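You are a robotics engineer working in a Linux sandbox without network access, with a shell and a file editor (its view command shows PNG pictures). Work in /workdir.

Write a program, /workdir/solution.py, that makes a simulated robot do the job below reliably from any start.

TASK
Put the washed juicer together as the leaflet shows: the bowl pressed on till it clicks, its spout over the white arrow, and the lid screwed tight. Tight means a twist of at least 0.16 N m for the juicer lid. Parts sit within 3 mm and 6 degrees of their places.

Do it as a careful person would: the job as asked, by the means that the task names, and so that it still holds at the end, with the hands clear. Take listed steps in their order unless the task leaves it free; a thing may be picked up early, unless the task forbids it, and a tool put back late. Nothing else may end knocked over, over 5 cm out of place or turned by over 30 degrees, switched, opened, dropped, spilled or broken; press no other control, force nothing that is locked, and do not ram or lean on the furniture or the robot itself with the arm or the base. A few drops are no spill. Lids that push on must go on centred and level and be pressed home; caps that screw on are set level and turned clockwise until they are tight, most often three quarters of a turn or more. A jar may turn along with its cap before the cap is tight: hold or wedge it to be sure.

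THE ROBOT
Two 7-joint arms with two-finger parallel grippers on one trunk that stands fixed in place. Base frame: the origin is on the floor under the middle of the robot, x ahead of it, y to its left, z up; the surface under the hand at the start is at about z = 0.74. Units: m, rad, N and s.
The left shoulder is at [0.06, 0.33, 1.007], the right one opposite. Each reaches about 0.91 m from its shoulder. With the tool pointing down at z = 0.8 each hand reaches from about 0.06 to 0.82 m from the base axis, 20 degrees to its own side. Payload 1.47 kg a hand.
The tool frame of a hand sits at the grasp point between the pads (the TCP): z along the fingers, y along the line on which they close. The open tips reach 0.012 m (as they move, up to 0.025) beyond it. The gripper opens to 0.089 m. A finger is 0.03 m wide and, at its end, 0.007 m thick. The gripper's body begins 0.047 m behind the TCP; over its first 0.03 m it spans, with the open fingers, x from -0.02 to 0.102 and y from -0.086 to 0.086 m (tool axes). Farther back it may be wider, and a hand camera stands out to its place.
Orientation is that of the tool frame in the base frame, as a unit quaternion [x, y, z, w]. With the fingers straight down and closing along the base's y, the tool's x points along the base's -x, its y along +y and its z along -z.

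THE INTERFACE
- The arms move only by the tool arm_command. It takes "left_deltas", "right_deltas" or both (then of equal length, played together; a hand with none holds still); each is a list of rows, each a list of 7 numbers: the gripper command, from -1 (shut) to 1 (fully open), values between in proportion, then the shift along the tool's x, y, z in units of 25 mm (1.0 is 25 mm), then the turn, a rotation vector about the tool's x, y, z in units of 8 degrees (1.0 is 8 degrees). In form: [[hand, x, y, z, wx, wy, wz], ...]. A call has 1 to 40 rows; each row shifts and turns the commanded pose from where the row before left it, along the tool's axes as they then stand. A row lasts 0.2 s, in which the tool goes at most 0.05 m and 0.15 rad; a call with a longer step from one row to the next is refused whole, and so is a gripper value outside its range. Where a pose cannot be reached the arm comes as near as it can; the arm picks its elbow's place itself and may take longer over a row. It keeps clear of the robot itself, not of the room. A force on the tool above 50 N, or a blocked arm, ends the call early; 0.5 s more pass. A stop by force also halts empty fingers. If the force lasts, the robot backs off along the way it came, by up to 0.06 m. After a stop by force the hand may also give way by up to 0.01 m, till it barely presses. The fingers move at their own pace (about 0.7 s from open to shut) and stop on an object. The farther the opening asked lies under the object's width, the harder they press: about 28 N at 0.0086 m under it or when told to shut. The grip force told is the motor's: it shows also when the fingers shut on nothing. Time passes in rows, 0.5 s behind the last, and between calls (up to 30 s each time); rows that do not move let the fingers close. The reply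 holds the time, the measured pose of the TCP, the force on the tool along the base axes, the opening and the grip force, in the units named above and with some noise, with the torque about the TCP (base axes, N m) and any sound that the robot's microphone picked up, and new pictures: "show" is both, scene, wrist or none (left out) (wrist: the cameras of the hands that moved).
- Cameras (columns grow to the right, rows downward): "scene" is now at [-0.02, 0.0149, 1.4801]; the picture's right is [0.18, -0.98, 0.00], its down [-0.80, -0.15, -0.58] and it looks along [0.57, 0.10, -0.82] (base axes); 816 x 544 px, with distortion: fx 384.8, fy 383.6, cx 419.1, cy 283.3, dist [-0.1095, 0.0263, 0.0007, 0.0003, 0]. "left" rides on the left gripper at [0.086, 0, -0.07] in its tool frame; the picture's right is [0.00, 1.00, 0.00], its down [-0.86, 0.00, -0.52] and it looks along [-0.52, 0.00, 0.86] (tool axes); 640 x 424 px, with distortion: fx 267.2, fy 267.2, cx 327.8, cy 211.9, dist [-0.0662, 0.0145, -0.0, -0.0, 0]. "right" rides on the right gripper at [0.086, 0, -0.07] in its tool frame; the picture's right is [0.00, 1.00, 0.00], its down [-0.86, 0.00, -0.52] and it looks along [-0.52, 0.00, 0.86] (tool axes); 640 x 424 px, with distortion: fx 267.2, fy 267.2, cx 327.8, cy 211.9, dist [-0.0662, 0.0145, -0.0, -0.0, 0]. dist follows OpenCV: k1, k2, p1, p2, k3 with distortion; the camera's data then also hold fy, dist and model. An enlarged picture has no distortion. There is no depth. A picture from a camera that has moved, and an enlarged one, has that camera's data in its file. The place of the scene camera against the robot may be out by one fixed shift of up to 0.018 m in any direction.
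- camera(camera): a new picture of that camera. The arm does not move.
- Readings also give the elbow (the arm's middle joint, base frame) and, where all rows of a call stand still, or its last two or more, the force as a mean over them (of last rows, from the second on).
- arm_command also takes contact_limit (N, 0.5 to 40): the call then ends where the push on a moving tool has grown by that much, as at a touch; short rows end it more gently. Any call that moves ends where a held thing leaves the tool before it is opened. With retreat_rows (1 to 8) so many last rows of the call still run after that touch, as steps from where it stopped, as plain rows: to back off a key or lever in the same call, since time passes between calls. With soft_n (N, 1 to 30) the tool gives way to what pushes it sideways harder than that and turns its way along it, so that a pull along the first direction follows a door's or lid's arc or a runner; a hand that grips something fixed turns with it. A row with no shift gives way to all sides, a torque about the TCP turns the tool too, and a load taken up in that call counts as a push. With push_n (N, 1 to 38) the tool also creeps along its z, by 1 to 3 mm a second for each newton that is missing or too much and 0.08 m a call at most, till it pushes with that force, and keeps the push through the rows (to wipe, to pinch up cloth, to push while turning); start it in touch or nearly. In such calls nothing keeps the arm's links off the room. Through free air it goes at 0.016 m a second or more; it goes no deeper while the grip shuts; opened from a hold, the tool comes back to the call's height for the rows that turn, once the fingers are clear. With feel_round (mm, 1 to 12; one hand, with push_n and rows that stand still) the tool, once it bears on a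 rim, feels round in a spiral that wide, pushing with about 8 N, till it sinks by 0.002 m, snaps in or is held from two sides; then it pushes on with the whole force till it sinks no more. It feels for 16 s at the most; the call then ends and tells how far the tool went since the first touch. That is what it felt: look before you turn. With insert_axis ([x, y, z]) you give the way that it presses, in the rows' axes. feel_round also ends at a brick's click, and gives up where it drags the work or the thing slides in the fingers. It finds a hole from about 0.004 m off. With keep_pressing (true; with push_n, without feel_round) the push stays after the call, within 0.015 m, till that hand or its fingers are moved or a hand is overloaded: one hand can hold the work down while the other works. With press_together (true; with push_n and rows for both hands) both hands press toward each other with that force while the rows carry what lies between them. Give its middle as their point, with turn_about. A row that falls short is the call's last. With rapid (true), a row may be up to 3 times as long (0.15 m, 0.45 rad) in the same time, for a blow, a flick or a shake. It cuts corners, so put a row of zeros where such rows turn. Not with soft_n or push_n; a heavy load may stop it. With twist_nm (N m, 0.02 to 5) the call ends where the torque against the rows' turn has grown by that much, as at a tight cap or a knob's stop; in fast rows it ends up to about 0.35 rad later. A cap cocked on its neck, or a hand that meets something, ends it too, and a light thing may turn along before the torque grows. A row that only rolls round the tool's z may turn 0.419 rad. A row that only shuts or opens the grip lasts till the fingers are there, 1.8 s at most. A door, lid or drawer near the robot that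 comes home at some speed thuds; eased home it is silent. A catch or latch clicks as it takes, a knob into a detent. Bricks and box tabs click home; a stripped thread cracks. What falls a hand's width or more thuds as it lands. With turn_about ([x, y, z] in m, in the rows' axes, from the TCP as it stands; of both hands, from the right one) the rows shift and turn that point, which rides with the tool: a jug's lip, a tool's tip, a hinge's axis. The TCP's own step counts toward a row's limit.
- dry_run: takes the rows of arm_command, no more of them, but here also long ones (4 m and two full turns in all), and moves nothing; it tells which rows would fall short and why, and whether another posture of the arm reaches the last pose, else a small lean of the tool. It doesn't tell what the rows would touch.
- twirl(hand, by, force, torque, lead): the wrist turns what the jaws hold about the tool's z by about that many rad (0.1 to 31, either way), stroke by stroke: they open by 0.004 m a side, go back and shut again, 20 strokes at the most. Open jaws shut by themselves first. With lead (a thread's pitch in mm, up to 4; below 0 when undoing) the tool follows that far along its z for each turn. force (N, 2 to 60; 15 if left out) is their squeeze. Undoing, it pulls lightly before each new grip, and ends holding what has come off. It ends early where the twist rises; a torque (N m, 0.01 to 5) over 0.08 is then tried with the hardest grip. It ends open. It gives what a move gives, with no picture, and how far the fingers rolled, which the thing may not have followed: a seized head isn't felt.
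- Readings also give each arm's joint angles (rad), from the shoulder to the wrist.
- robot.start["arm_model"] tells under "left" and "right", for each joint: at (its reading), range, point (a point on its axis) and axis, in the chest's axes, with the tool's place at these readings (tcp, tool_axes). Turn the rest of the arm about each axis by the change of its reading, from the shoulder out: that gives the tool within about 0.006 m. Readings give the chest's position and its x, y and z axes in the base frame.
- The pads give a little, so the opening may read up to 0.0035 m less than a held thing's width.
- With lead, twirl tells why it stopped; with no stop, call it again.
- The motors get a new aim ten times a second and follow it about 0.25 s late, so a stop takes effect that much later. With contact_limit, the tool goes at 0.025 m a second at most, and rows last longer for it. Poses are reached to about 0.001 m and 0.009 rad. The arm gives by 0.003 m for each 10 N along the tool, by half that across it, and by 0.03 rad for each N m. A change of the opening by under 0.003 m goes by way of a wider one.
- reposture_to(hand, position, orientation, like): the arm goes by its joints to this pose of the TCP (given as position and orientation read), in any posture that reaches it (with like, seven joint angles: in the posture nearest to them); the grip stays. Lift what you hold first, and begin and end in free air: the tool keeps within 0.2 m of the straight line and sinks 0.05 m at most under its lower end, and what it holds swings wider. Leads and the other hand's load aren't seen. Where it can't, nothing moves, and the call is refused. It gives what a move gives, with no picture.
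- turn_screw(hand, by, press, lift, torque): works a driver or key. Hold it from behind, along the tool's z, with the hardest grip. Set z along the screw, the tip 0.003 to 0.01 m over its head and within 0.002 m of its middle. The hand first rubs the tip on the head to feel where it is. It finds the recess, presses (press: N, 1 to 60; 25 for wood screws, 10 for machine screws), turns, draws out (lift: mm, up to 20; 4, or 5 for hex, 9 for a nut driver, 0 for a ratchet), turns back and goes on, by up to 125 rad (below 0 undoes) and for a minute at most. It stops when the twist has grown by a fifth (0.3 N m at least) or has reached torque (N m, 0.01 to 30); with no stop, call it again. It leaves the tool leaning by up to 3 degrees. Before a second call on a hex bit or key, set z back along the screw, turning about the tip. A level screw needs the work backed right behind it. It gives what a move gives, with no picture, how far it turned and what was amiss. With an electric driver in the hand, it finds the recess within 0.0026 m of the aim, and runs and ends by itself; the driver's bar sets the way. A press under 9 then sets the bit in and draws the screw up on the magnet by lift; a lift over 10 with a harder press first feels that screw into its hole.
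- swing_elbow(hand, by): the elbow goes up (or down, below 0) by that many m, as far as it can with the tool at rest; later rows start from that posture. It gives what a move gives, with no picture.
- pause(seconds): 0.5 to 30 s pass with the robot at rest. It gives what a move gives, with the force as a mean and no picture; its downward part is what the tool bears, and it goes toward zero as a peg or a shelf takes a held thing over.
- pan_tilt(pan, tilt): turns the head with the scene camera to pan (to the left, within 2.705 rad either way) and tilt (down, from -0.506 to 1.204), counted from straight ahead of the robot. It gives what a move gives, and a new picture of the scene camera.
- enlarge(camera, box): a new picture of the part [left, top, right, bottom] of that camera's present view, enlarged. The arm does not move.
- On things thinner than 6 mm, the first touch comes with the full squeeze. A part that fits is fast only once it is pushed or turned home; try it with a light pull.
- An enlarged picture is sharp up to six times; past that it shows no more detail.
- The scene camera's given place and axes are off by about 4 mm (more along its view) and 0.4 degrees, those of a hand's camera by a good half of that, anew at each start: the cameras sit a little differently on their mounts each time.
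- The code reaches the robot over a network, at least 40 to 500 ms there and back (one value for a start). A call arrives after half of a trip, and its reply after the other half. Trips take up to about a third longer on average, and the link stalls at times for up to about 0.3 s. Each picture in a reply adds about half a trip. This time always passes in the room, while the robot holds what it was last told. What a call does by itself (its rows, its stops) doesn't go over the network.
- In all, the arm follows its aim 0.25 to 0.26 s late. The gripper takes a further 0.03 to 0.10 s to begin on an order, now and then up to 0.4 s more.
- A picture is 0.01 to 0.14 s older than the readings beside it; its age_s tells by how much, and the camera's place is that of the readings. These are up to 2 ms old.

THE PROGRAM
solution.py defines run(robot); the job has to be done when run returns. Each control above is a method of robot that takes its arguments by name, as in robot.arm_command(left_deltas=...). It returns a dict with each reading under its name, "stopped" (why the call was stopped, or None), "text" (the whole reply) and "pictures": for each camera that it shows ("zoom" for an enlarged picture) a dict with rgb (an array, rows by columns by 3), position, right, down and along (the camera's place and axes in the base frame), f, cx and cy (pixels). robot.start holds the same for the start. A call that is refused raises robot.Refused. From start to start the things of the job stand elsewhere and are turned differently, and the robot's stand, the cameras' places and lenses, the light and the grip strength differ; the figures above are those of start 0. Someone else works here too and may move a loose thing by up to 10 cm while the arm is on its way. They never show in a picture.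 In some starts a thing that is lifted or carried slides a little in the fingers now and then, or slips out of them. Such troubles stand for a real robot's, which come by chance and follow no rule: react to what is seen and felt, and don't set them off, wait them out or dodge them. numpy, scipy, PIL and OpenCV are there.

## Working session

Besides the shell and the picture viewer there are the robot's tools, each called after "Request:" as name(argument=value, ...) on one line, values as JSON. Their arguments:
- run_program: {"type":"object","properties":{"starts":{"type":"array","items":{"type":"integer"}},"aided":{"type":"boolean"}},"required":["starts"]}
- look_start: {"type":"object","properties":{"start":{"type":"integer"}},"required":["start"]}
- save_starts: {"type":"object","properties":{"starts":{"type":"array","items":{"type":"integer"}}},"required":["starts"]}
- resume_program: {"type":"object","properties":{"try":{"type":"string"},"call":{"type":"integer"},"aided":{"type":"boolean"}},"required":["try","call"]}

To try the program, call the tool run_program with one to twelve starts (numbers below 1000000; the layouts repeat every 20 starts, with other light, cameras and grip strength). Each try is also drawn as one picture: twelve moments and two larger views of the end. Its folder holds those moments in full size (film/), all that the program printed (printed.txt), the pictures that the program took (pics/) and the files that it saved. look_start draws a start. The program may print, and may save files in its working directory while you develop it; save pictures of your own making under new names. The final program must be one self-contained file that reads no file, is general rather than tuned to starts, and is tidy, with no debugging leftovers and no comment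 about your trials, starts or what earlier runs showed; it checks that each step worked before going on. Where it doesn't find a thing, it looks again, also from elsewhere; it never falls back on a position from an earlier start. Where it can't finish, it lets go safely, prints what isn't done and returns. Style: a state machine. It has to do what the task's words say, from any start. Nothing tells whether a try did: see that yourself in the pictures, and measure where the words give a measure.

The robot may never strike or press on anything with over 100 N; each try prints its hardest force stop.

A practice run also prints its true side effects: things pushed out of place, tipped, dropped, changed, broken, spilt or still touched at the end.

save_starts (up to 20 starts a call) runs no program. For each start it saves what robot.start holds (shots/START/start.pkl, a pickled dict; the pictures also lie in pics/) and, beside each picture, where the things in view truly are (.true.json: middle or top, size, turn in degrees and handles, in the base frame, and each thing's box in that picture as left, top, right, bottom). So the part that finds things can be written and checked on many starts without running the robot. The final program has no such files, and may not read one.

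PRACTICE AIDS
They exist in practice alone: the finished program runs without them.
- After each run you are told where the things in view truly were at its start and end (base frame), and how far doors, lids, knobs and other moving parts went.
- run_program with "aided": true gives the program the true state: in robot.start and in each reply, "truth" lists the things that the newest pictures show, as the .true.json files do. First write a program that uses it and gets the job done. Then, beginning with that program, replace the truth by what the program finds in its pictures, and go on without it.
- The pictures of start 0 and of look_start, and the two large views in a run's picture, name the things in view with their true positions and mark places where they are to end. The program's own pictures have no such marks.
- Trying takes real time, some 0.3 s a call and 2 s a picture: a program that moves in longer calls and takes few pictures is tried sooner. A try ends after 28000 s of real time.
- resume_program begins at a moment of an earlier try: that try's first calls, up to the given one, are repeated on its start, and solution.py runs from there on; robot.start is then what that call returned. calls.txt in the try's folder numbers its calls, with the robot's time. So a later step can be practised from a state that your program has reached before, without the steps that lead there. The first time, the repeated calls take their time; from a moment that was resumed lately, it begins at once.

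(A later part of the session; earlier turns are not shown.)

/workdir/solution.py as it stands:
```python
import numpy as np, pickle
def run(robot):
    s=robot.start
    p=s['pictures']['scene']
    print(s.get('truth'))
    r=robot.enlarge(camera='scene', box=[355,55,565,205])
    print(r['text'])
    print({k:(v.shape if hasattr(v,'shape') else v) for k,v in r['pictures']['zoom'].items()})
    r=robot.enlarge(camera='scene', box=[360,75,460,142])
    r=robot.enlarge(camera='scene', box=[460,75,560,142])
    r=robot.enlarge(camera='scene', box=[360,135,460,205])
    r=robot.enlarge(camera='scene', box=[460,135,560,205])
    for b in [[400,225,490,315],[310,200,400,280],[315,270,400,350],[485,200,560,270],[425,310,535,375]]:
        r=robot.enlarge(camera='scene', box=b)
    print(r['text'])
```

```bash
cd /workdir; ls -R runs/002_start4; cat runs/002_start4/calls.txt
```

```text
runs/002_start4:
calls.txt
film
film.png
pics
printed.txt
solution.py

runs/002_start4/film:
00_0s.png
01_0s.png
02_0s.png
03_0s.png
04_0s.png
05_0s.png
06_2s.png
07_2s.png
08_2s.png
09_2s.png
10_2s.png
11_2s.png

runs/002_start4/pics:
000_left.json
000_left.png
000_right.json
000_right.png
000_scene.json
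000_scene.png
001_zoom.json
001_zoom.png
002_zoom.json
002_zoom.png
003_zoom.json
003_zoom.png
004_zoom.json
004_zoom.png
005_zoom.json
005_zoom.png
006_zoom.json
006_zoom.png
007_zoom.json
007_zoom.png
008_zoom.json
008_zoom.png
009_zoom.json
009_zoom.png
010_zoom.json
010_zoom.png
1 0.1 s enlarge
2 0.3 s enlarge
3 0.6 s enlarge
4 0.8 s enlarge
5 1.0 s enlarge
6 1.2 s enlarge
7 1.4 s enlarge
8 1.7 s enlarge
9 1.9 s enlarge
10 2.1 s enlarge
```

View /workdir/runs/002_start4/film.png

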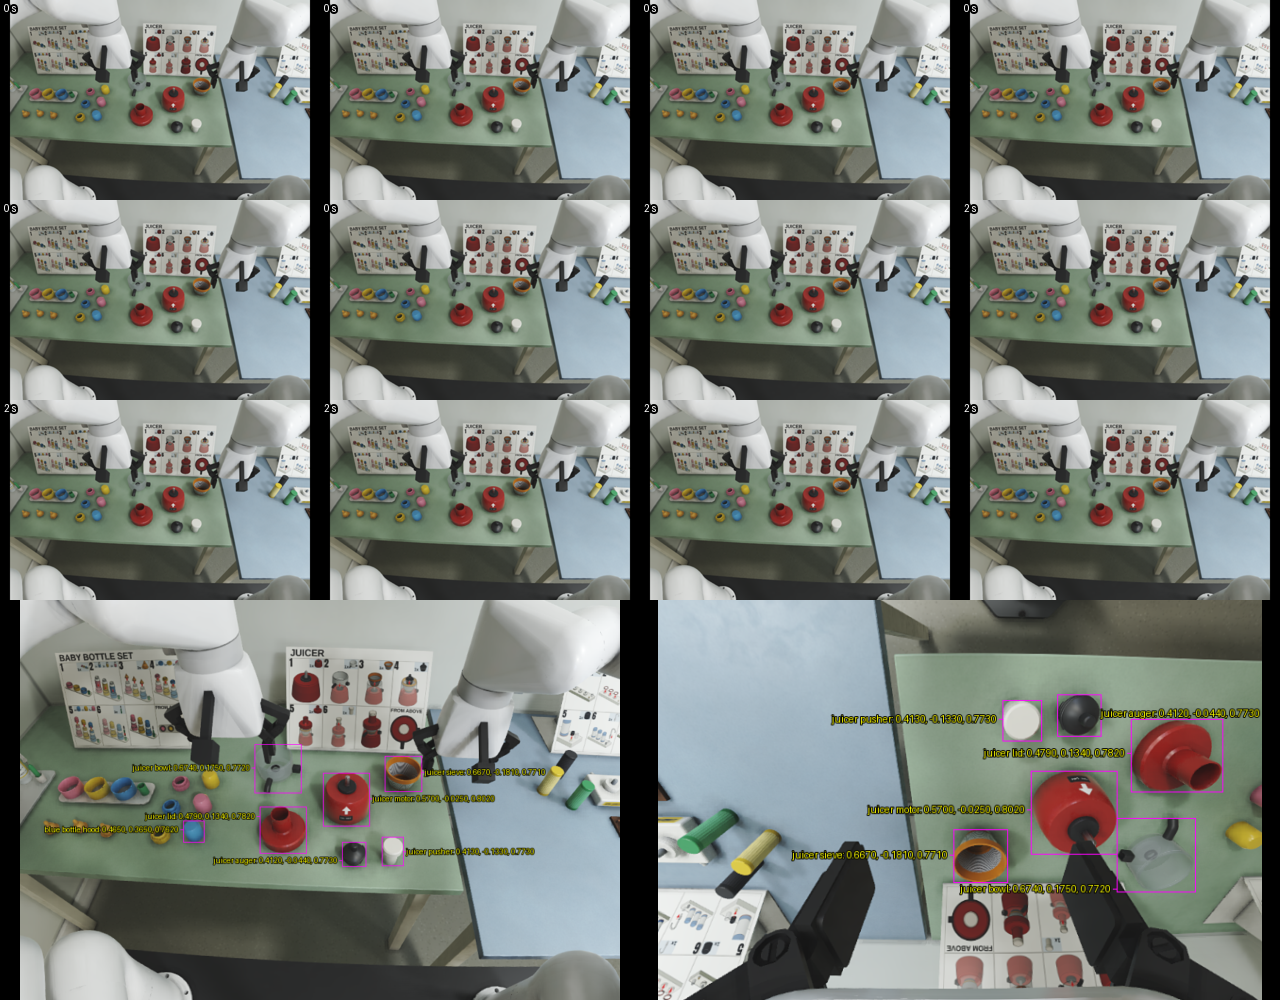

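```bash
cd /workdir; mkdir -p tools; cat > tools/mont.py <<'EOF'
import sys,cv2,numpy as np
# mont.py out cols width files...
out=sys.argv[1]; cols=int(sys.argv[2]); w=int(sys.argv[3])
ims=[]
for f in sys.argv[4:]:
    im=cv2.imread(f); h=int(im.shape[0]*w/im.shape[1]); im=cv2.resize(im,(w,h),interpolation=cv2.INTER_AREA if w<im.shape[1] else cv2.INTER_CUBIC)
    cv2.putText(im,'/'.join(f.split('/')[-3:]).replace('/pics','').replace('.png',''),(3,14),0,0.45,(0,255,255),1)
    ims.append(im)
H=max(i.shape[0] for i in ims)
ims=[np.pad(i,((0,H-i.shape[0]),(0,0),(0,0))) for i in ims]
while len(ims)%cols: ims.append(ims[0]*0)
cv2.imwrite(out,np.vstack([np.hstack(ims[i:i+cols]) for i in range(0,len(ims),cols)]))
EOF
P=runs/002_start4/pics; python3 tools/mont.py /tmp/a.png 2 800 $P/002_zoom.png $P/003_zoom.png $P/004_zoom.png $P/005_zoom.png;  python3 tools/mont.py /tmp/b.png 3 600 $P/006_zoom.png $P/007_zoom.png $P/008_zoom.png $P/009_zoom.png $P/010_zoom.png
```

```text
(no output)
```

View /tmp/a.png

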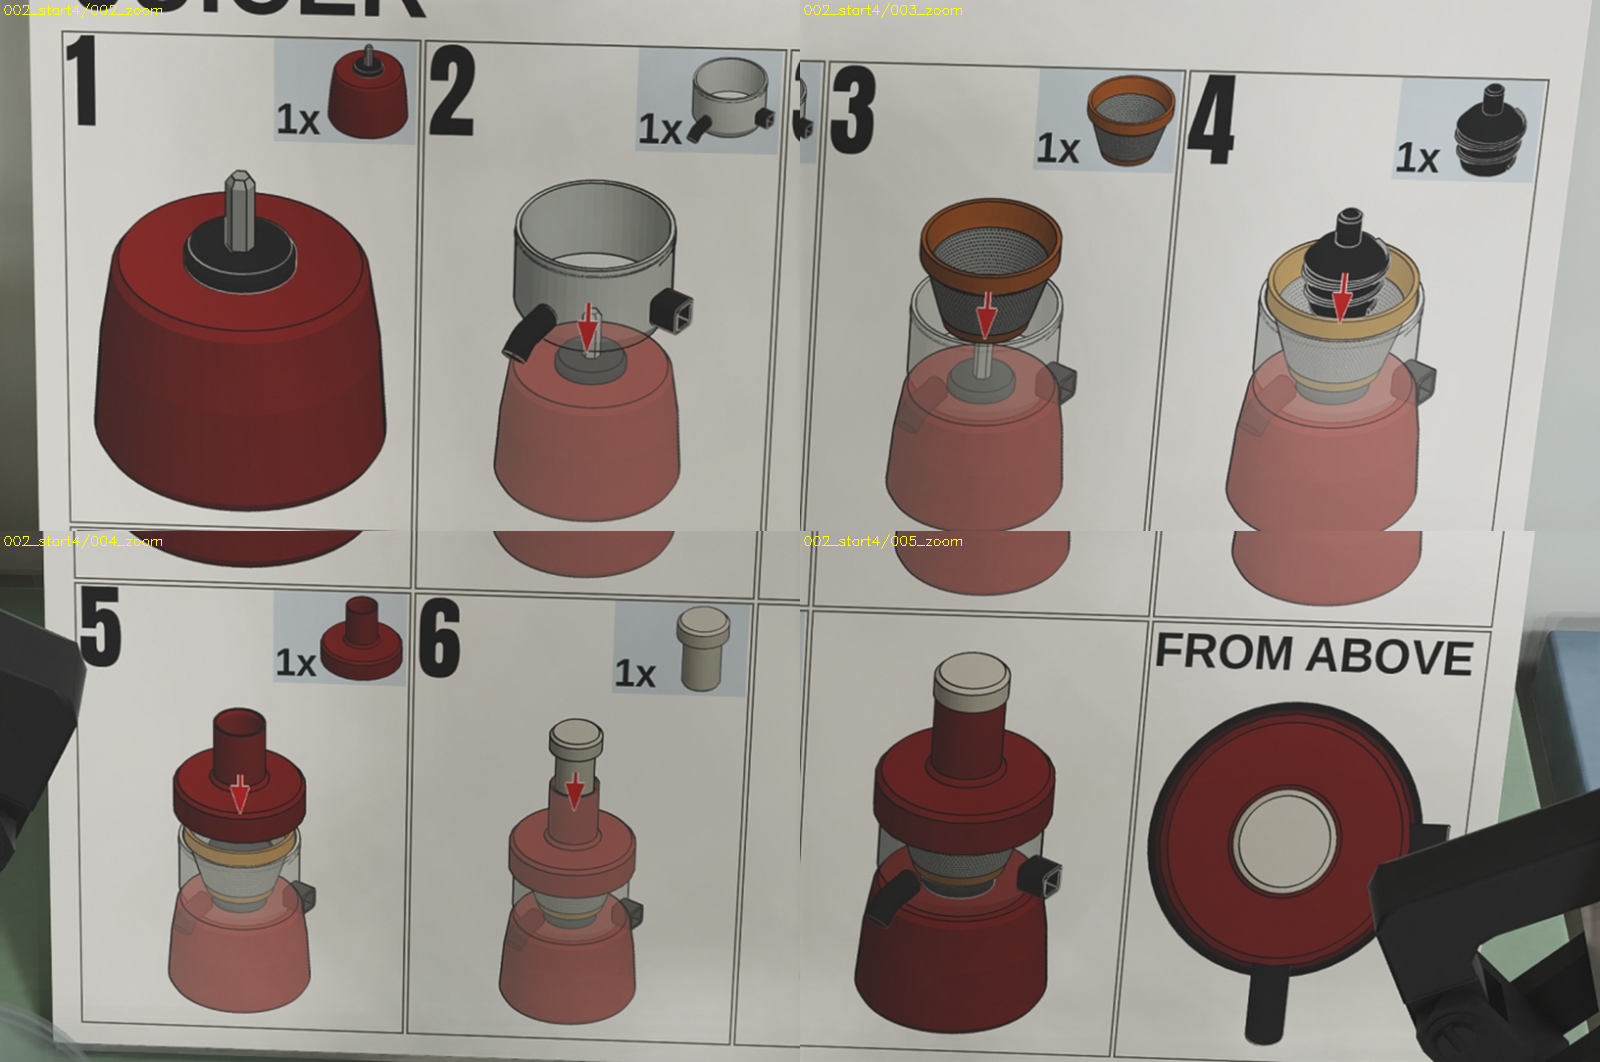

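View /tmp/b.png

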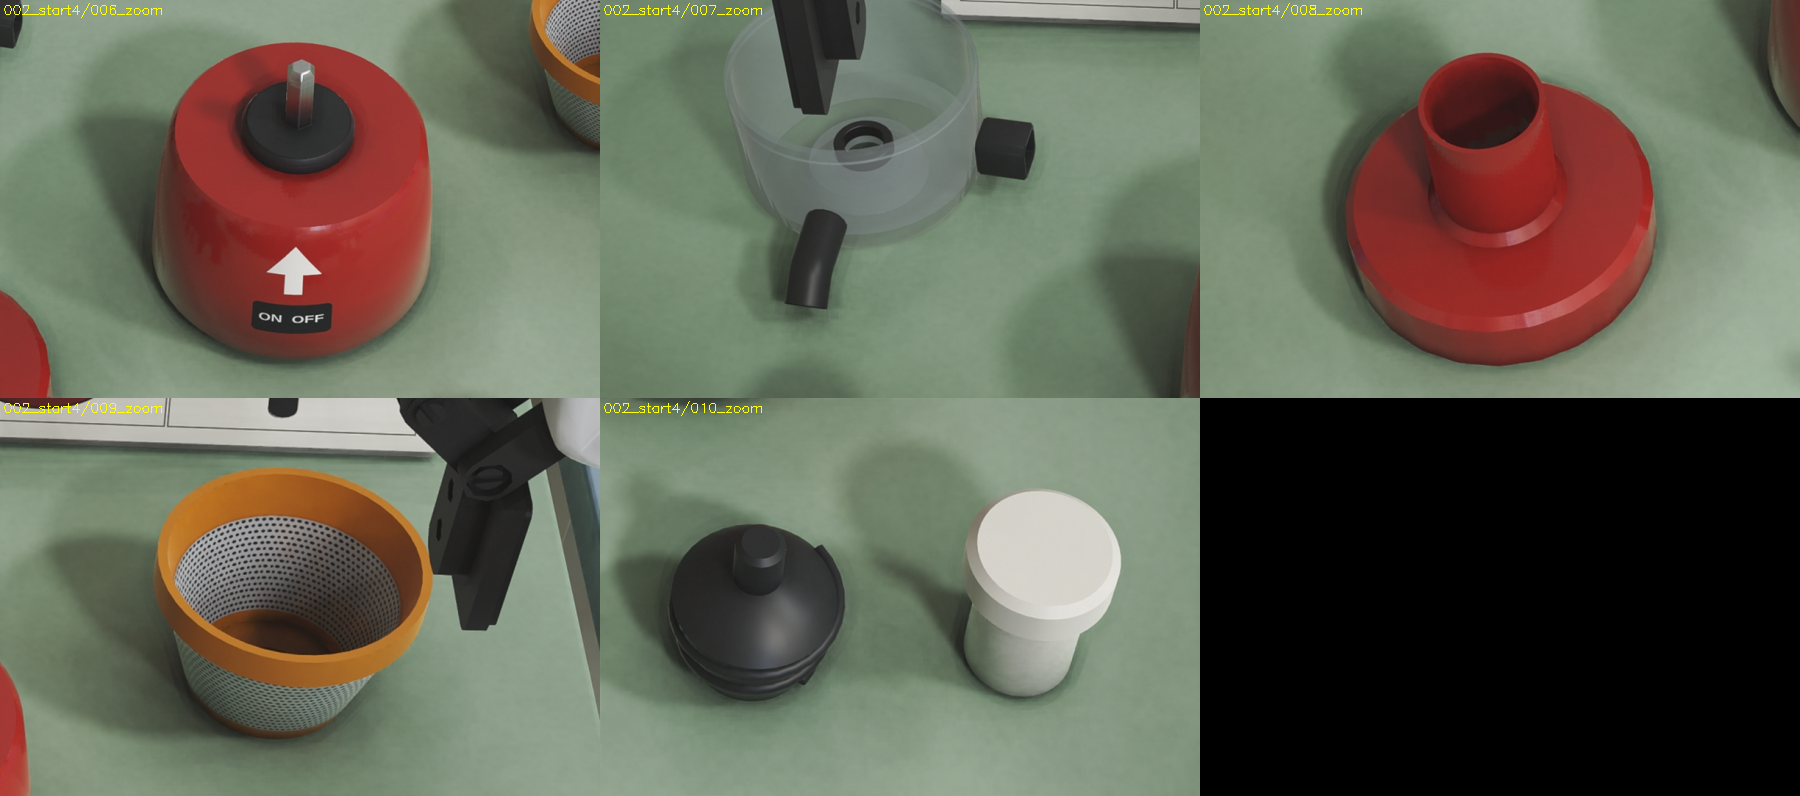

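```bash
cd /workdir; mkdir -p dev; cat > dev/lib0.py <<'EOF'
import numpy as np, cv2, pickle, math
from scipy.spatial.transform import Rotation as Rot

def down(yaw):
    """Tool axes with fingers down; yaw 0 is the start's orientation."""
    return Rot.from_euler('z', yaw).as_matrix() @ np.diag([-1., 1., -1.])

class Bot:
    def __init__(s, robot):
        s.r = robot; s.last = robot.start
        s.grip = {h: (1.0 if robot.start[h+'_grip_width']>0.085 else -1.0) for h in ('left','right')}
        s.truth = {}; s.note(robot.start); s.n=0; s.log=[]
    def note(s, r):
        for t in r.get('truth') or []: s.truth[t['name'].replace('juicer ','')] = t
        if 'left_position' in r or 'right_position' in r:
            s.last = {**s.last, **r}
        return r
    def pos(s, h): return np.array(s.last[h+'_position'])
    def rot(s, h): return Rot.from_quat(s.last[h+'_orientation']).as_matrix()
    def yaw(s, h):
        R = s.rot(h); return math.atan2(-R[0,1], R[1,1])
    def st(s, h, tag=''):
        L=s.last; R=s.rot(h)
        extra=[l for l in L['text'].split('\n') if not l.startswith(('left_','right_','time','chest','head'))]
        print(f"{tag:14s} t={L['time']:.1f} p={np.round(s.pos(h),4)} yaw={math.degrees(s.yaw(h)):.1f} z={np.round(R[:2,2],3)} F={L[h+'_force']} T={L[h+'_wrist_torque']} w={L[h+'_grip_width']} g={L[h+'_gripper_force']} q7={L[h+'_joint angles'][6]} stop={L['stopped']} {extra}")
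    def tr(s,*names):
        for n in names:
            t=s.truth[n]; print('   truth',n,t['centre'],t['yaw'],t['tilt'],t['foot_top_z'])
    def rows(s, h, way, step=0.04, astep=0.14):
        """way: list of (position, turn vector in base axes)"""
        p = s.pos(h); R = s.rot(h); out = []
        for q, w in way:
            q = np.asarray(q, float); w = np.asarray(w, float)
            n = max(1, int(math.ceil(max(np.linalg.norm(q-p)/step, np.linalg.norm(w)/astep))))
            d = (q-p)/n; dR = Rot.from_rotvec(w/n).as_matrix()
            for i in range(n):
                out.append([s.grip[h], *(R.T@d/0.025), *(R.T@w/n/math.radians(8))])
                R = dR@R
            p = q
        return [[float(v) for v in r] for r in out]
    def send(s, h, rows, **kw):
        show=kw.pop('show',None)
        for i in range(0, len(rows), 40):
            k=dict(kw)
            if show and i+40>=len(rows): k['show']=show
            r = s.note(s.r.arm_command(**{h+'_deltas': rows[i:i+40]}, **k))
            if r['stopped']: break
        return r
    def turn_to(s,h,yaw):
        """turn vector to the upright pose of this yaw within the wrist's range"""
        d=(yaw-s.yaw(h)+np.pi)%(2*np.pi)-np.pi
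        sg=1 if h=='left' else -1
        q=s.last[h+'_joint angles'][6]
        d=min((d,d+2*np.pi,d-2*np.pi),key=lambda x:abs(q+sg*x))
        return d
    def go(s, h, p, yaw=None, R=None, step=0.04, **kw):
        if R is not None:
            w=Rot.from_matrix(R@s.rot(h).T).as_rotvec()
            return s.send(h, s.rows(h, [(p, w)], step), **kw)
        y0=s.yaw(h)
        d=0 if yaw is None else s.turn_to(h,yaw)
        w0=Rot.from_matrix(down(y0)@s.rot(h).T).as_rotvec()
        way=[]
        if np.linalg.norm(w0)>0.002: way.append((s.pos(h),w0))
        way.append((p,[0,0,d]))
        return s.send(h, s.rows(h, way, step), **kw)
    def hand(s, h, width, **kw):
        s.grip[h] = float(np.clip(width/0.089*2-1, -1, 1))
        return s.send(h, [[s.grip[h],0,0,0,0,0,0]], **kw)
    def keep(s,r,tag):
        for c,p in r['pictures'].items():
            q=dict(p); q['rgb']=cv2.imencode('.png',p['rgb'])[1]
            s.log.append(dict(tag=tag,cam=c,pic=q,truth=dict(s.truth),state={k:v for k,v in s.last.items() if k not in ('pictures','truth')}))
        return r
    def cam(s,c,tag=''): return s.keep(s.note(s.r.camera(camera=c)),tag)
    def zoom(s,c,box,tag=''): return s.keep(s.note(s.r.enlarge(camera=c,box=[int(v) for v in box])),tag)
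    def zoom_at(s,c,P,rad,tag='',pic=None):
        pic=pic or s.note(s.r.camera(camera=c))['pictures'][c]
        uv=project(pic,np.array([P]))[0]; d=(np.array(P)-pic['position'])@pic['along']
        k=pic['f']*rad/d; H,W=pic['rgb'].shape[:2]
        return s.zoom(c,[max(0,uv[0]-1.5*k),max(0,uv[1]-k),min(W,uv[0]+1.5*k),min(H,uv[1]+k)],tag)
    def save(s): pickle.dump(s.log,open('log.pkl','wb'))

def project(pic, P):
    d = np.asarray(P, float) - pic['position']
    z = d@pic['along']; x = d@pic['right']/z; y = d@pic['down']/z
    if 'dist' in pic:
        k1,k2,p1,p2,k3 = pic['dist']; r2 = x*x+y*y; k = 1+r2*(k1+r2*(k2+r2*k3))
        x, y = x*k+2*p1*x*y+p2*(r2+2*x*x), y*k+p1*(r2+2*y*y)+2*p2*x*y
    return np.stack([pic['cx']+pic['f']*x, pic['cy']+pic.get('fy',pic['f'])*y], -1)
EOF
cat > dev/e1.py <<'EOF'
def run(robot):
    b=Bot(robot)
    T=b.truth
    # side and top views
    for n,h in [('bowl','left'),('lid','left'),('motor','left'),('sieve','right'),('auger','right'),('pusher','right')]:
        c=np.array(T[n]['centre'])
        if n=='sieve': b.go('left',[0.40,0.40,1.05],0)
        b.go(h,[c[0]+0.05,c[1],0.95],0); b.st(h,n)
        b.zoom_at(h,c,0.08 if n in('bowl','lid','motor') else 0.055,n)
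        b.go(h,[c[0]-0.13,c[1],0.92],0); b.st(h,n)
        b.zoom_at(h,c,0.08 if n in('bowl','lid','motor') else 0.055,n)
    print(b.last['text'])
    b.save()
EOF
cat dev/lib0.py dev/e1.py > solution.py
```

```text
(no output)
```

Request:
run_program(starts=[7], aided=true)

```text
start 7: the program ran to its end; ended at 34 s after 37 calls; force stops 0; side effects: none; picture: runs/003_start7/film.png
truly, at the start (base frame, m): juicer sieve middle [0.625, -0.177, 0.771], turned 44.0 degrees; juicer auger middle [0.406, 0.008, 0.773], turned 43.0 degrees; juicer pusher middle [0.495, -0.214, 0.773], turned 85.0 degrees; juicer bowl middle [0.658, 0.227, 0.772], turned 81.0 degrees; juicer lid middle [0.449, 0.2, 0.782], turned -61.0 degrees; juicer motor middle [0.57, -0.025, 0.802], turned -90.0 degrees; blue bottle hood middle [0.465, 0.365, 0.762], turned 90.0 degrees
truly, at the end (base frame, m): juicer sieve middle [0.625, -0.177, 0.771], turned 44.0 degrees; juicer auger middle [0.406, 0.008, 0.773], turned 43.0 degrees; juicer pusher middle [0.495, -0.214, 0.773], turned 85.0 degrees; juicer bowl middle [0.658, 0.227, 0.772], turned 81.0 degrees; juicer lid middle [0.449, 0.2, 0.782], turned -61.0 degrees; blue bottle hood middle [0.465, 0.365, 0.762], turned 90.0 degrees; yellow bottle collar middle [0.455, 0.455, 0.751], turned 90.0 degrees; juicer motor middle [0.57, -0.025, 0.802], turned -90.0 degrees; pink bottle hood middle [0.555, 0.365, 0.762], turned 90.0 degrees; blue bottle collar middle [0.545, 0.455, 0.751], turned 90.0 degrees; yellow bottle hood middle [0.645, 0.365, 0.762], turned 90.0 degrees; pink bottle collar middle [0.635, 0.455, 0.751], turned 90.0 degrees
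.9, -0.8, 0.3] T=[0.02, -0.03, 0.0] w=0.089 g=0.2 q7=-2.581 stop=None ["left joints allow a turn about the tool's z of: [0.524, -5.934]"]
motor          t=15.6 p=[ 0.44   -0.0246  0.9196] yaw=-0.0 z=[0. 0.] F=[0.1, 0.1, 0.2] T=[0.0, -0.02, 0.01] w=0.089 g=0.1 q7=-2.381 stop=None ["left joints allow a turn about the tool's z of: [0.698, -5.411]"]
sieve          t=21.2 p=[ 0.6753 -0.1753  0.9496] yaw=0.1 z=[-0.002 -0.   ] F=[0.1, -0.6, 0.7] T=[-0.06, -0.01, -0.02] w=0.0888 g=0.2 q7=-3.06 stop=None ["right joints allow a turn about the tool's z of: [6.283, 0.0]"]
sieve          t=23.8 p=[ 0.4967 -0.1773  0.9209] yaw=-0.0 z=[0. 0.] F=[0.1, -0.4, 0.3] T=[0.01, -0.04, 0.02] w=0.0888 g=0.0 q7=-2.819 stop=None ["right joints allow a turn about the tool's z of: [5.76, -0.175]"]
auger          t=25.7 p=[0.4557 0.0088 0.9494] yaw=-0.0 z=[ 0.    -0.002] F=[0.2, 0.3, 0.8] T=[-0.01, 0.02, 0.02] w=0.0888 g=0.0 q7=-2.492 stop=None ["right joints allow a turn about the tool's z of: [6.109, -0.524]"]
auger          t=27.5 p=[0.2757 0.0073 0.9192] yaw=-0.0 z=[0.004 0.   ] F=[0.0, -0.3, -1.2] T=[0.05, 0.04, -0.01] w=0.0888 g=0.0 q7=-2.103 stop=None ["right joints allow a turn about the tool's z of: [5.236, -1.047]"]
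pusher         t=31.3 p=[ 0.544  -0.214   0.9491] yaw=-0.1 z=[-0.006  0.002] F=[-0.4, 0.5, -0.4] T=[-0.01, 0.0, 0.0] w=0.0888 g=0.1 q7=-2.983 stop=None ["right joints allow a turn about the tool's z of: [6.283, 0.0]"]
pusher         t=33.5 p=[ 0.3659 -0.2138  0.9197] yaw=-0.1 z=[0.006 0.002] F=[-0.2, -0.2, 1.0] T=[-0.04, -0.01, -0.01] w=0.0888 g=0.1 q7=-2.555 stop=None ["right joints allow a turn about the tool's z of: [6.283, -1.222]"]
time: 33.5
left_position: [0.4002, 0.3991, 1.0504]
left_orientation: [0.0, 1.0, 0.0, 0.0]
left_force: [1.0, -0.1, -0.4]
left_wrist_torque: [0.0, -0.04, -0.01]
left_grip_width: 0.089
left_gripper_force: 0.0
left_joint angles: [0.522, -0.552, -0.559, 2.222, -0.286, 1.407, -3.061]
left_elbow: [-0.0235, 0.4126, 1.2789]
right_position: [0.3659, -0.2138, 0.9197]
right_orientation: [0.001, 1.0, 0.001, 0.003]
right_force: [-0.2, -0.2, 1.0]
right_wrist_torque: [-0.04, -0.01, -0.01]
right_grip_width: 0.0888
right_gripper_force: 0.1
right_joint angles: [0.869, -0.494, -0.48, 2.601, -0.265, 0.998, -2.555]
right_elbow: [0.0148, -0.4189, 1.2877]
right joints allow a turn about the tool's z of: [6.283, -1.222]
chest position: [-0.0, 0.0, 1.0069]
chest axes: [[1.0, -0.0001, 0.0], [0.0001, 1.0, 0.0], [0.0, 0.0, 1.0]]
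head pan, tilt: [0.038, 0.911]
```

Request:
look_start(start=17)

```text
time: 0.0
left_position: [0.3761, 0.1096, 1.1305]
left_orientation: [0.0, 1.0, 0.0, 0.0]
left_force: [1.0, 0.1, -0.3]
left_wrist_torque: [0.01, 0.02, 0.0]
left_grip_width: 0.0888
left_gripper_force: 0.1
left_joint angles: [0.689, -0.291, -0.065, 1.871, -0.019, 1.562, -2.515]
left_elbow: [0.0361, 0.3528, 1.3031]
right_position: [0.346, -0.1833, 1.1106]
right_orientation: [0.0, 1.0, 0.0, 0.0]
right_force: [0.1, 0.2, 0.7]
right_wrist_torque: [0.02, 0.02, -0.01]
right_grip_width: 0.0885
right_gripper_force: 0.1
right_joint angles: [1.093, -0.586, -0.424, 2.101, -0.23, 1.583, -2.412]
right_elbow: [0.0211, -0.4462, 1.2783]
chest position: [-0.0, -0.0003, 1.007]
chest axes: [[1.0, 0.0, 0.0], [0.0, 1.0, 0.0], [0.0, 0.0, 1.0]]
head pan, tilt: [0.024, 0.867]
pictures: runs/004_start17/pics/000_scene.png, runs/004_start17/pics/000_right.png, runs/004_start17/pics/000_left.png
```

```bash
cd /workdir; ls runs/003_start7 ; P=runs/003_start7/pics; python3 tools/mont.py /tmp/a.png 4 480 $P/*zoom.png; head -8 runs/003_start7/printed.txt
```

```text
calls.txt
film
film.png
log.pkl
pics
printed.txt
solution.py
bowl           t=3.3 p=[0.7078 0.2271 0.9517] yaw=-0.0 z=[0. 0.] F=[-0.1, 0.4, 0.4] T=[0.01, 0.02, -0.01] w=0.089 g=0.0 q7=-3.06 stop=None ["left joints allow a turn about the tool's z of: [0.0, -6.283]"]
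bowl           t=6.1 p=[0.528  0.2276 0.9186] yaw=-0.0 z=[0. 0.] F=[0.4, 0.3, 0.4] T=[-0.03, 0.0, -0.02] w=0.089 g=0.1 q7=-2.943 stop=None ["left joints allow a turn about the tool's z of: [0.0, -5.934]"]
lid            t=7.4 p=[0.4994 0.2005 0.95  ] yaw=-0.0 z=[0.    0.002] F=[0.8, 0.0, 0.3] T=[-0.02, -0.02, 0.0] w=0.089 g=0.1 q7=-2.85 stop=None ["left joints allow a turn about the tool's z of: [0.175, -5.76]"]
lid            t=9.4 p=[0.3189 0.1999 0.9199] yaw=-0.0 z=[0.002 0.   ] F=[-0.3, -0.1, 0.1] T=[0.0, 0.01, -0.03] w=0.089 g=0.1 q7=-2.627 stop=None ["left joints allow a turn about the tool's z of: [1.396, -6.283]"]
motor          t=13.0 p=[ 0.6189 -0.0264  0.9485] yaw=-0.0 z=[0. 0.] F=[0.9, -0.8, 0.3] T=[0.02, -0.03, 0.0] w=0.089 g=0.2 q7=-2.581 stop=None ["left joints allow a turn about the tool's z of: [0.524, -5.934]"]
motor          t=15.6 p=[ 0.44   -0.0246  0.9196] yaw=-0.0 z=[0. 0.] F=[0.1, 0.1, 0.2] T=[0.0, -0.02, 0.01] w=0.089 g=0.1 q7=-2.381 stop=None ["left joints allow a turn about the tool's z of: [0.698, -5.411]"]
sieve          t=21.2 p=[ 0.6753 -0.1753  0.9496] yaw=0.1 z=[-0.002 -0.   ] F=[0.1, -0.6, 0.7] T=[-0.06, -0.01, -0.02] w=0.0888 g=0.2 q7=-3.06 stop=None ["right joints allow a turn about the tool's z of: [6.283, 0.0]"]
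sieve          t=23.8 p=[ 0.4967 -0.1773  0.9209] yaw=-0.0 z=[0. 0.] F=[0.1, -0.4, 0.3] T=[0.01, -0.04, 0.02] w=0.0888 g=0.0 q7=-2.819 stop=None ["right joints allow a turn about the tool's z of: [5.76, -0.175]"]
```

View /tmp/a.png

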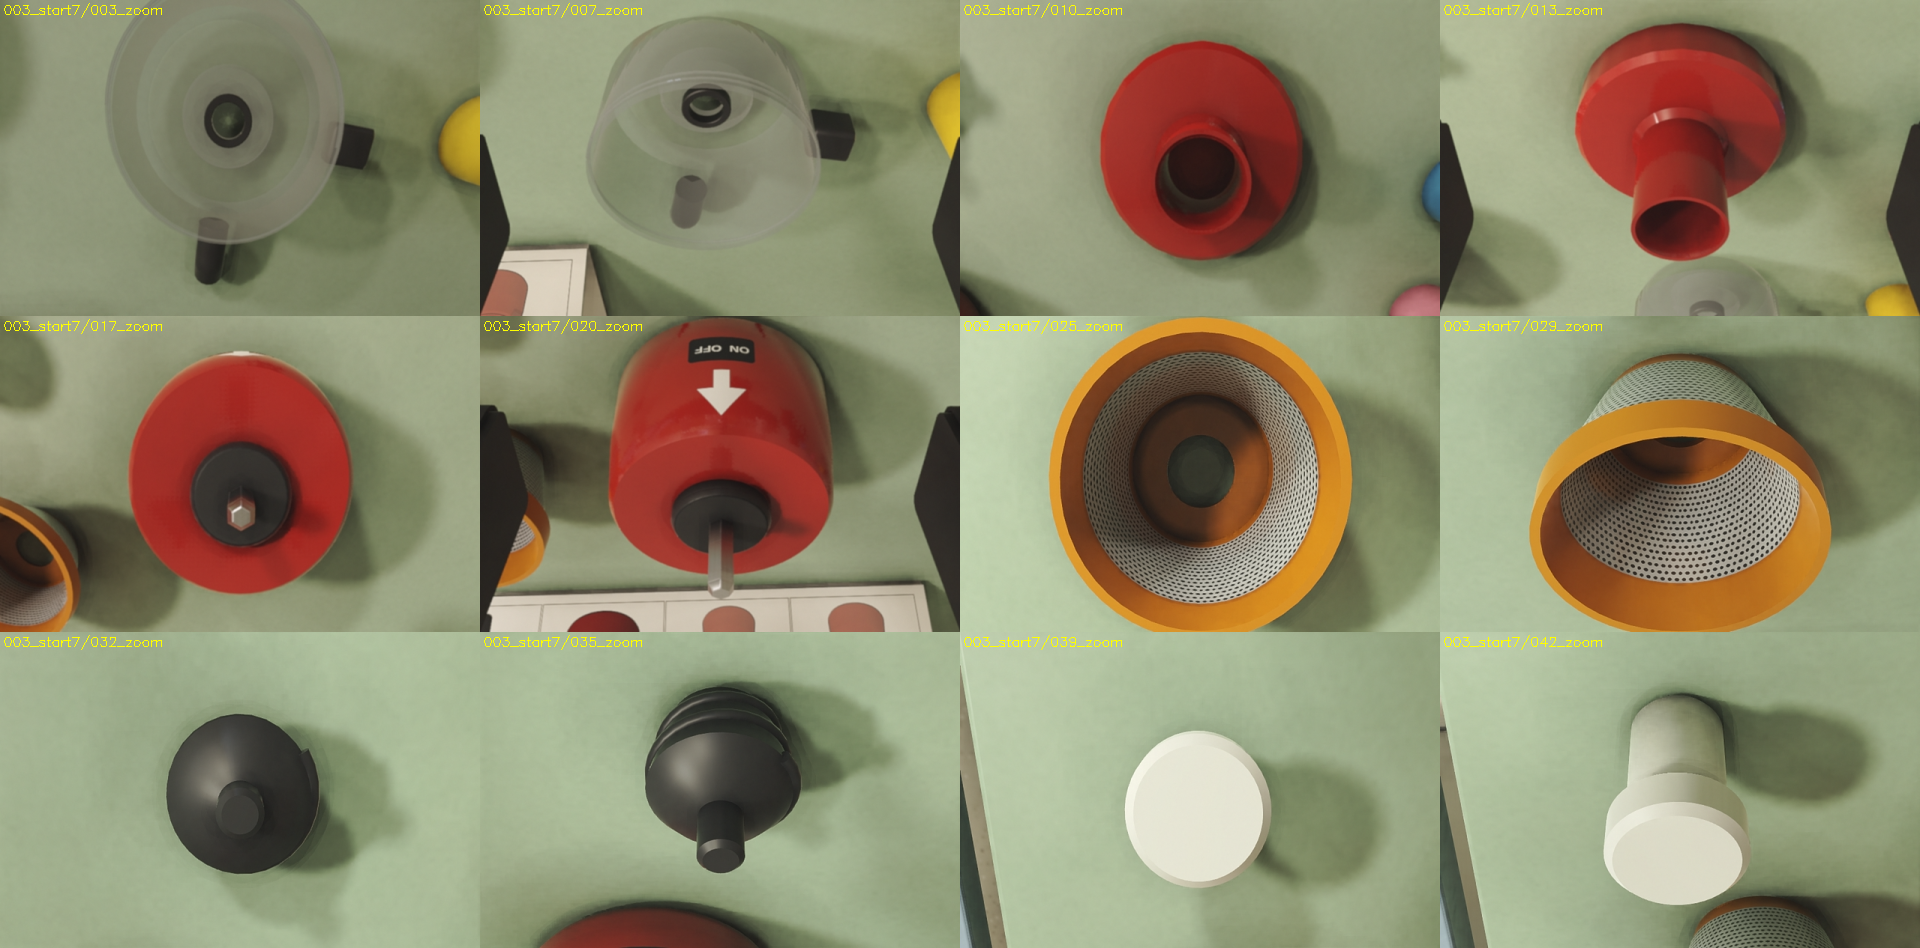

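View /workdir/runs/004_start17/pics/000_scene.png

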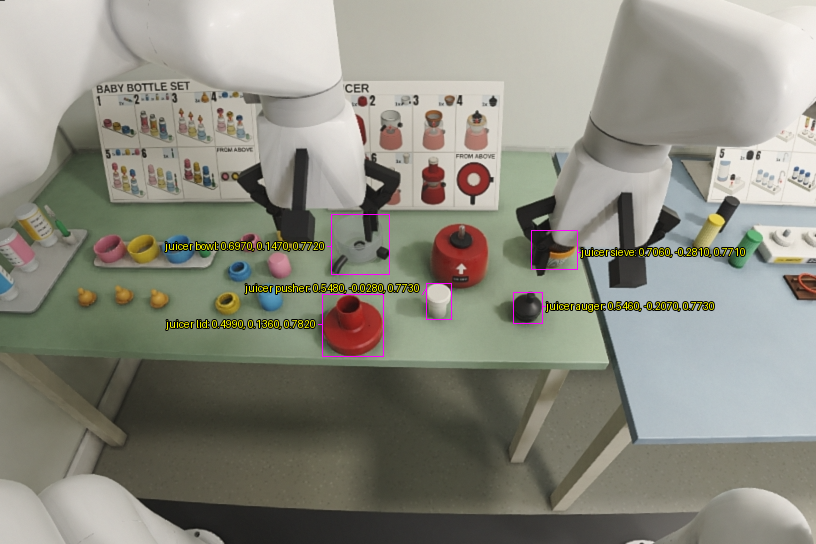

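```bash
cd /workdir; cat > tools/prof.py <<'EOF'
import sys,pickle,cv2,numpy as np
sys.path.insert(0,'dev'); from lib0 import *
def load(run):
    L=pickle.load(open(f'runs/{run}/log.pkl','rb'))
    for e in L: e['pic']['rgb']=cv2.imdecode(e['pic']['rgb'],1)
    return L
def axis(t):
    c=np.array(t['centre'][:2]); 
    if 'bowl' in t['name']:
        a=np.radians(t['yaw']); c=c-0.012*np.array([np.cos(a),np.sin(a)])+0.0225*np.array([-np.sin(a),np.cos(a)])
    return c
def circ(c,r,z,n=120):
    a=np.linspace(0,2*np.pi,n); return np.stack([c[0]+r*np.cos(a),c[1]+r*np.sin(a),np.full(n,0.74+z)],1)
def draw(im,pic,P,col=(0,255,255),dots=True):
    for u,v in project(pic,P): cv2.circle(im,(int(round(u*16)),int(round(v*16))),12,col,-1,cv2.LINE_AA,4)
if __name__=='__main__':
    L=load('003_start7')
    M=dict(bowl=[(.052,.064),(.049,.064),(.052,0),(.012,.012),(.008,.012),(.022,.009)],
      lid=[(.058,0),(.058,.022),(.054,.026),(.026,.026),(.022,.030),(.022,.085),(.019,.085)],
      motor=[(.063,0),(.052,.08),(.022,.08),(.022,.088),(.005,.125)],
      sieve=[(.048,.063),(.045,.063),(.048,.05),(.028,0),(.013,.003)],
      auger=[(.028,.035),(.007,.066),(.007,.05),(.02,0)],
      pusher=[(.021,.066),(.024,.063),(.024,.052),(.018,0)])
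    for i,e in enumerate(L):
        pic=e['pic']; im=pic['rgb'][...,::-1].copy(); c=axis(e['truth'][e['tag']])
        im=np.clip((im/255.)**0.7*255,0,255).astype(np.uint8)
        for r,z in M[e['tag']]: draw(im,pic,circ(c,r,z,60))
        cv2.imwrite(f'/tmp/p{i:02d}.png',im)
EOF
python3 tools/prof.py; python3 tools/mont.py /tmp/a.png 2 900 /tmp/p0[0-5].png; python3 tools/mont.py /tmp/b.png 2 900 /tmp/p0[6-9].png /tmp/p1?.png
```

```text
(no output)
```

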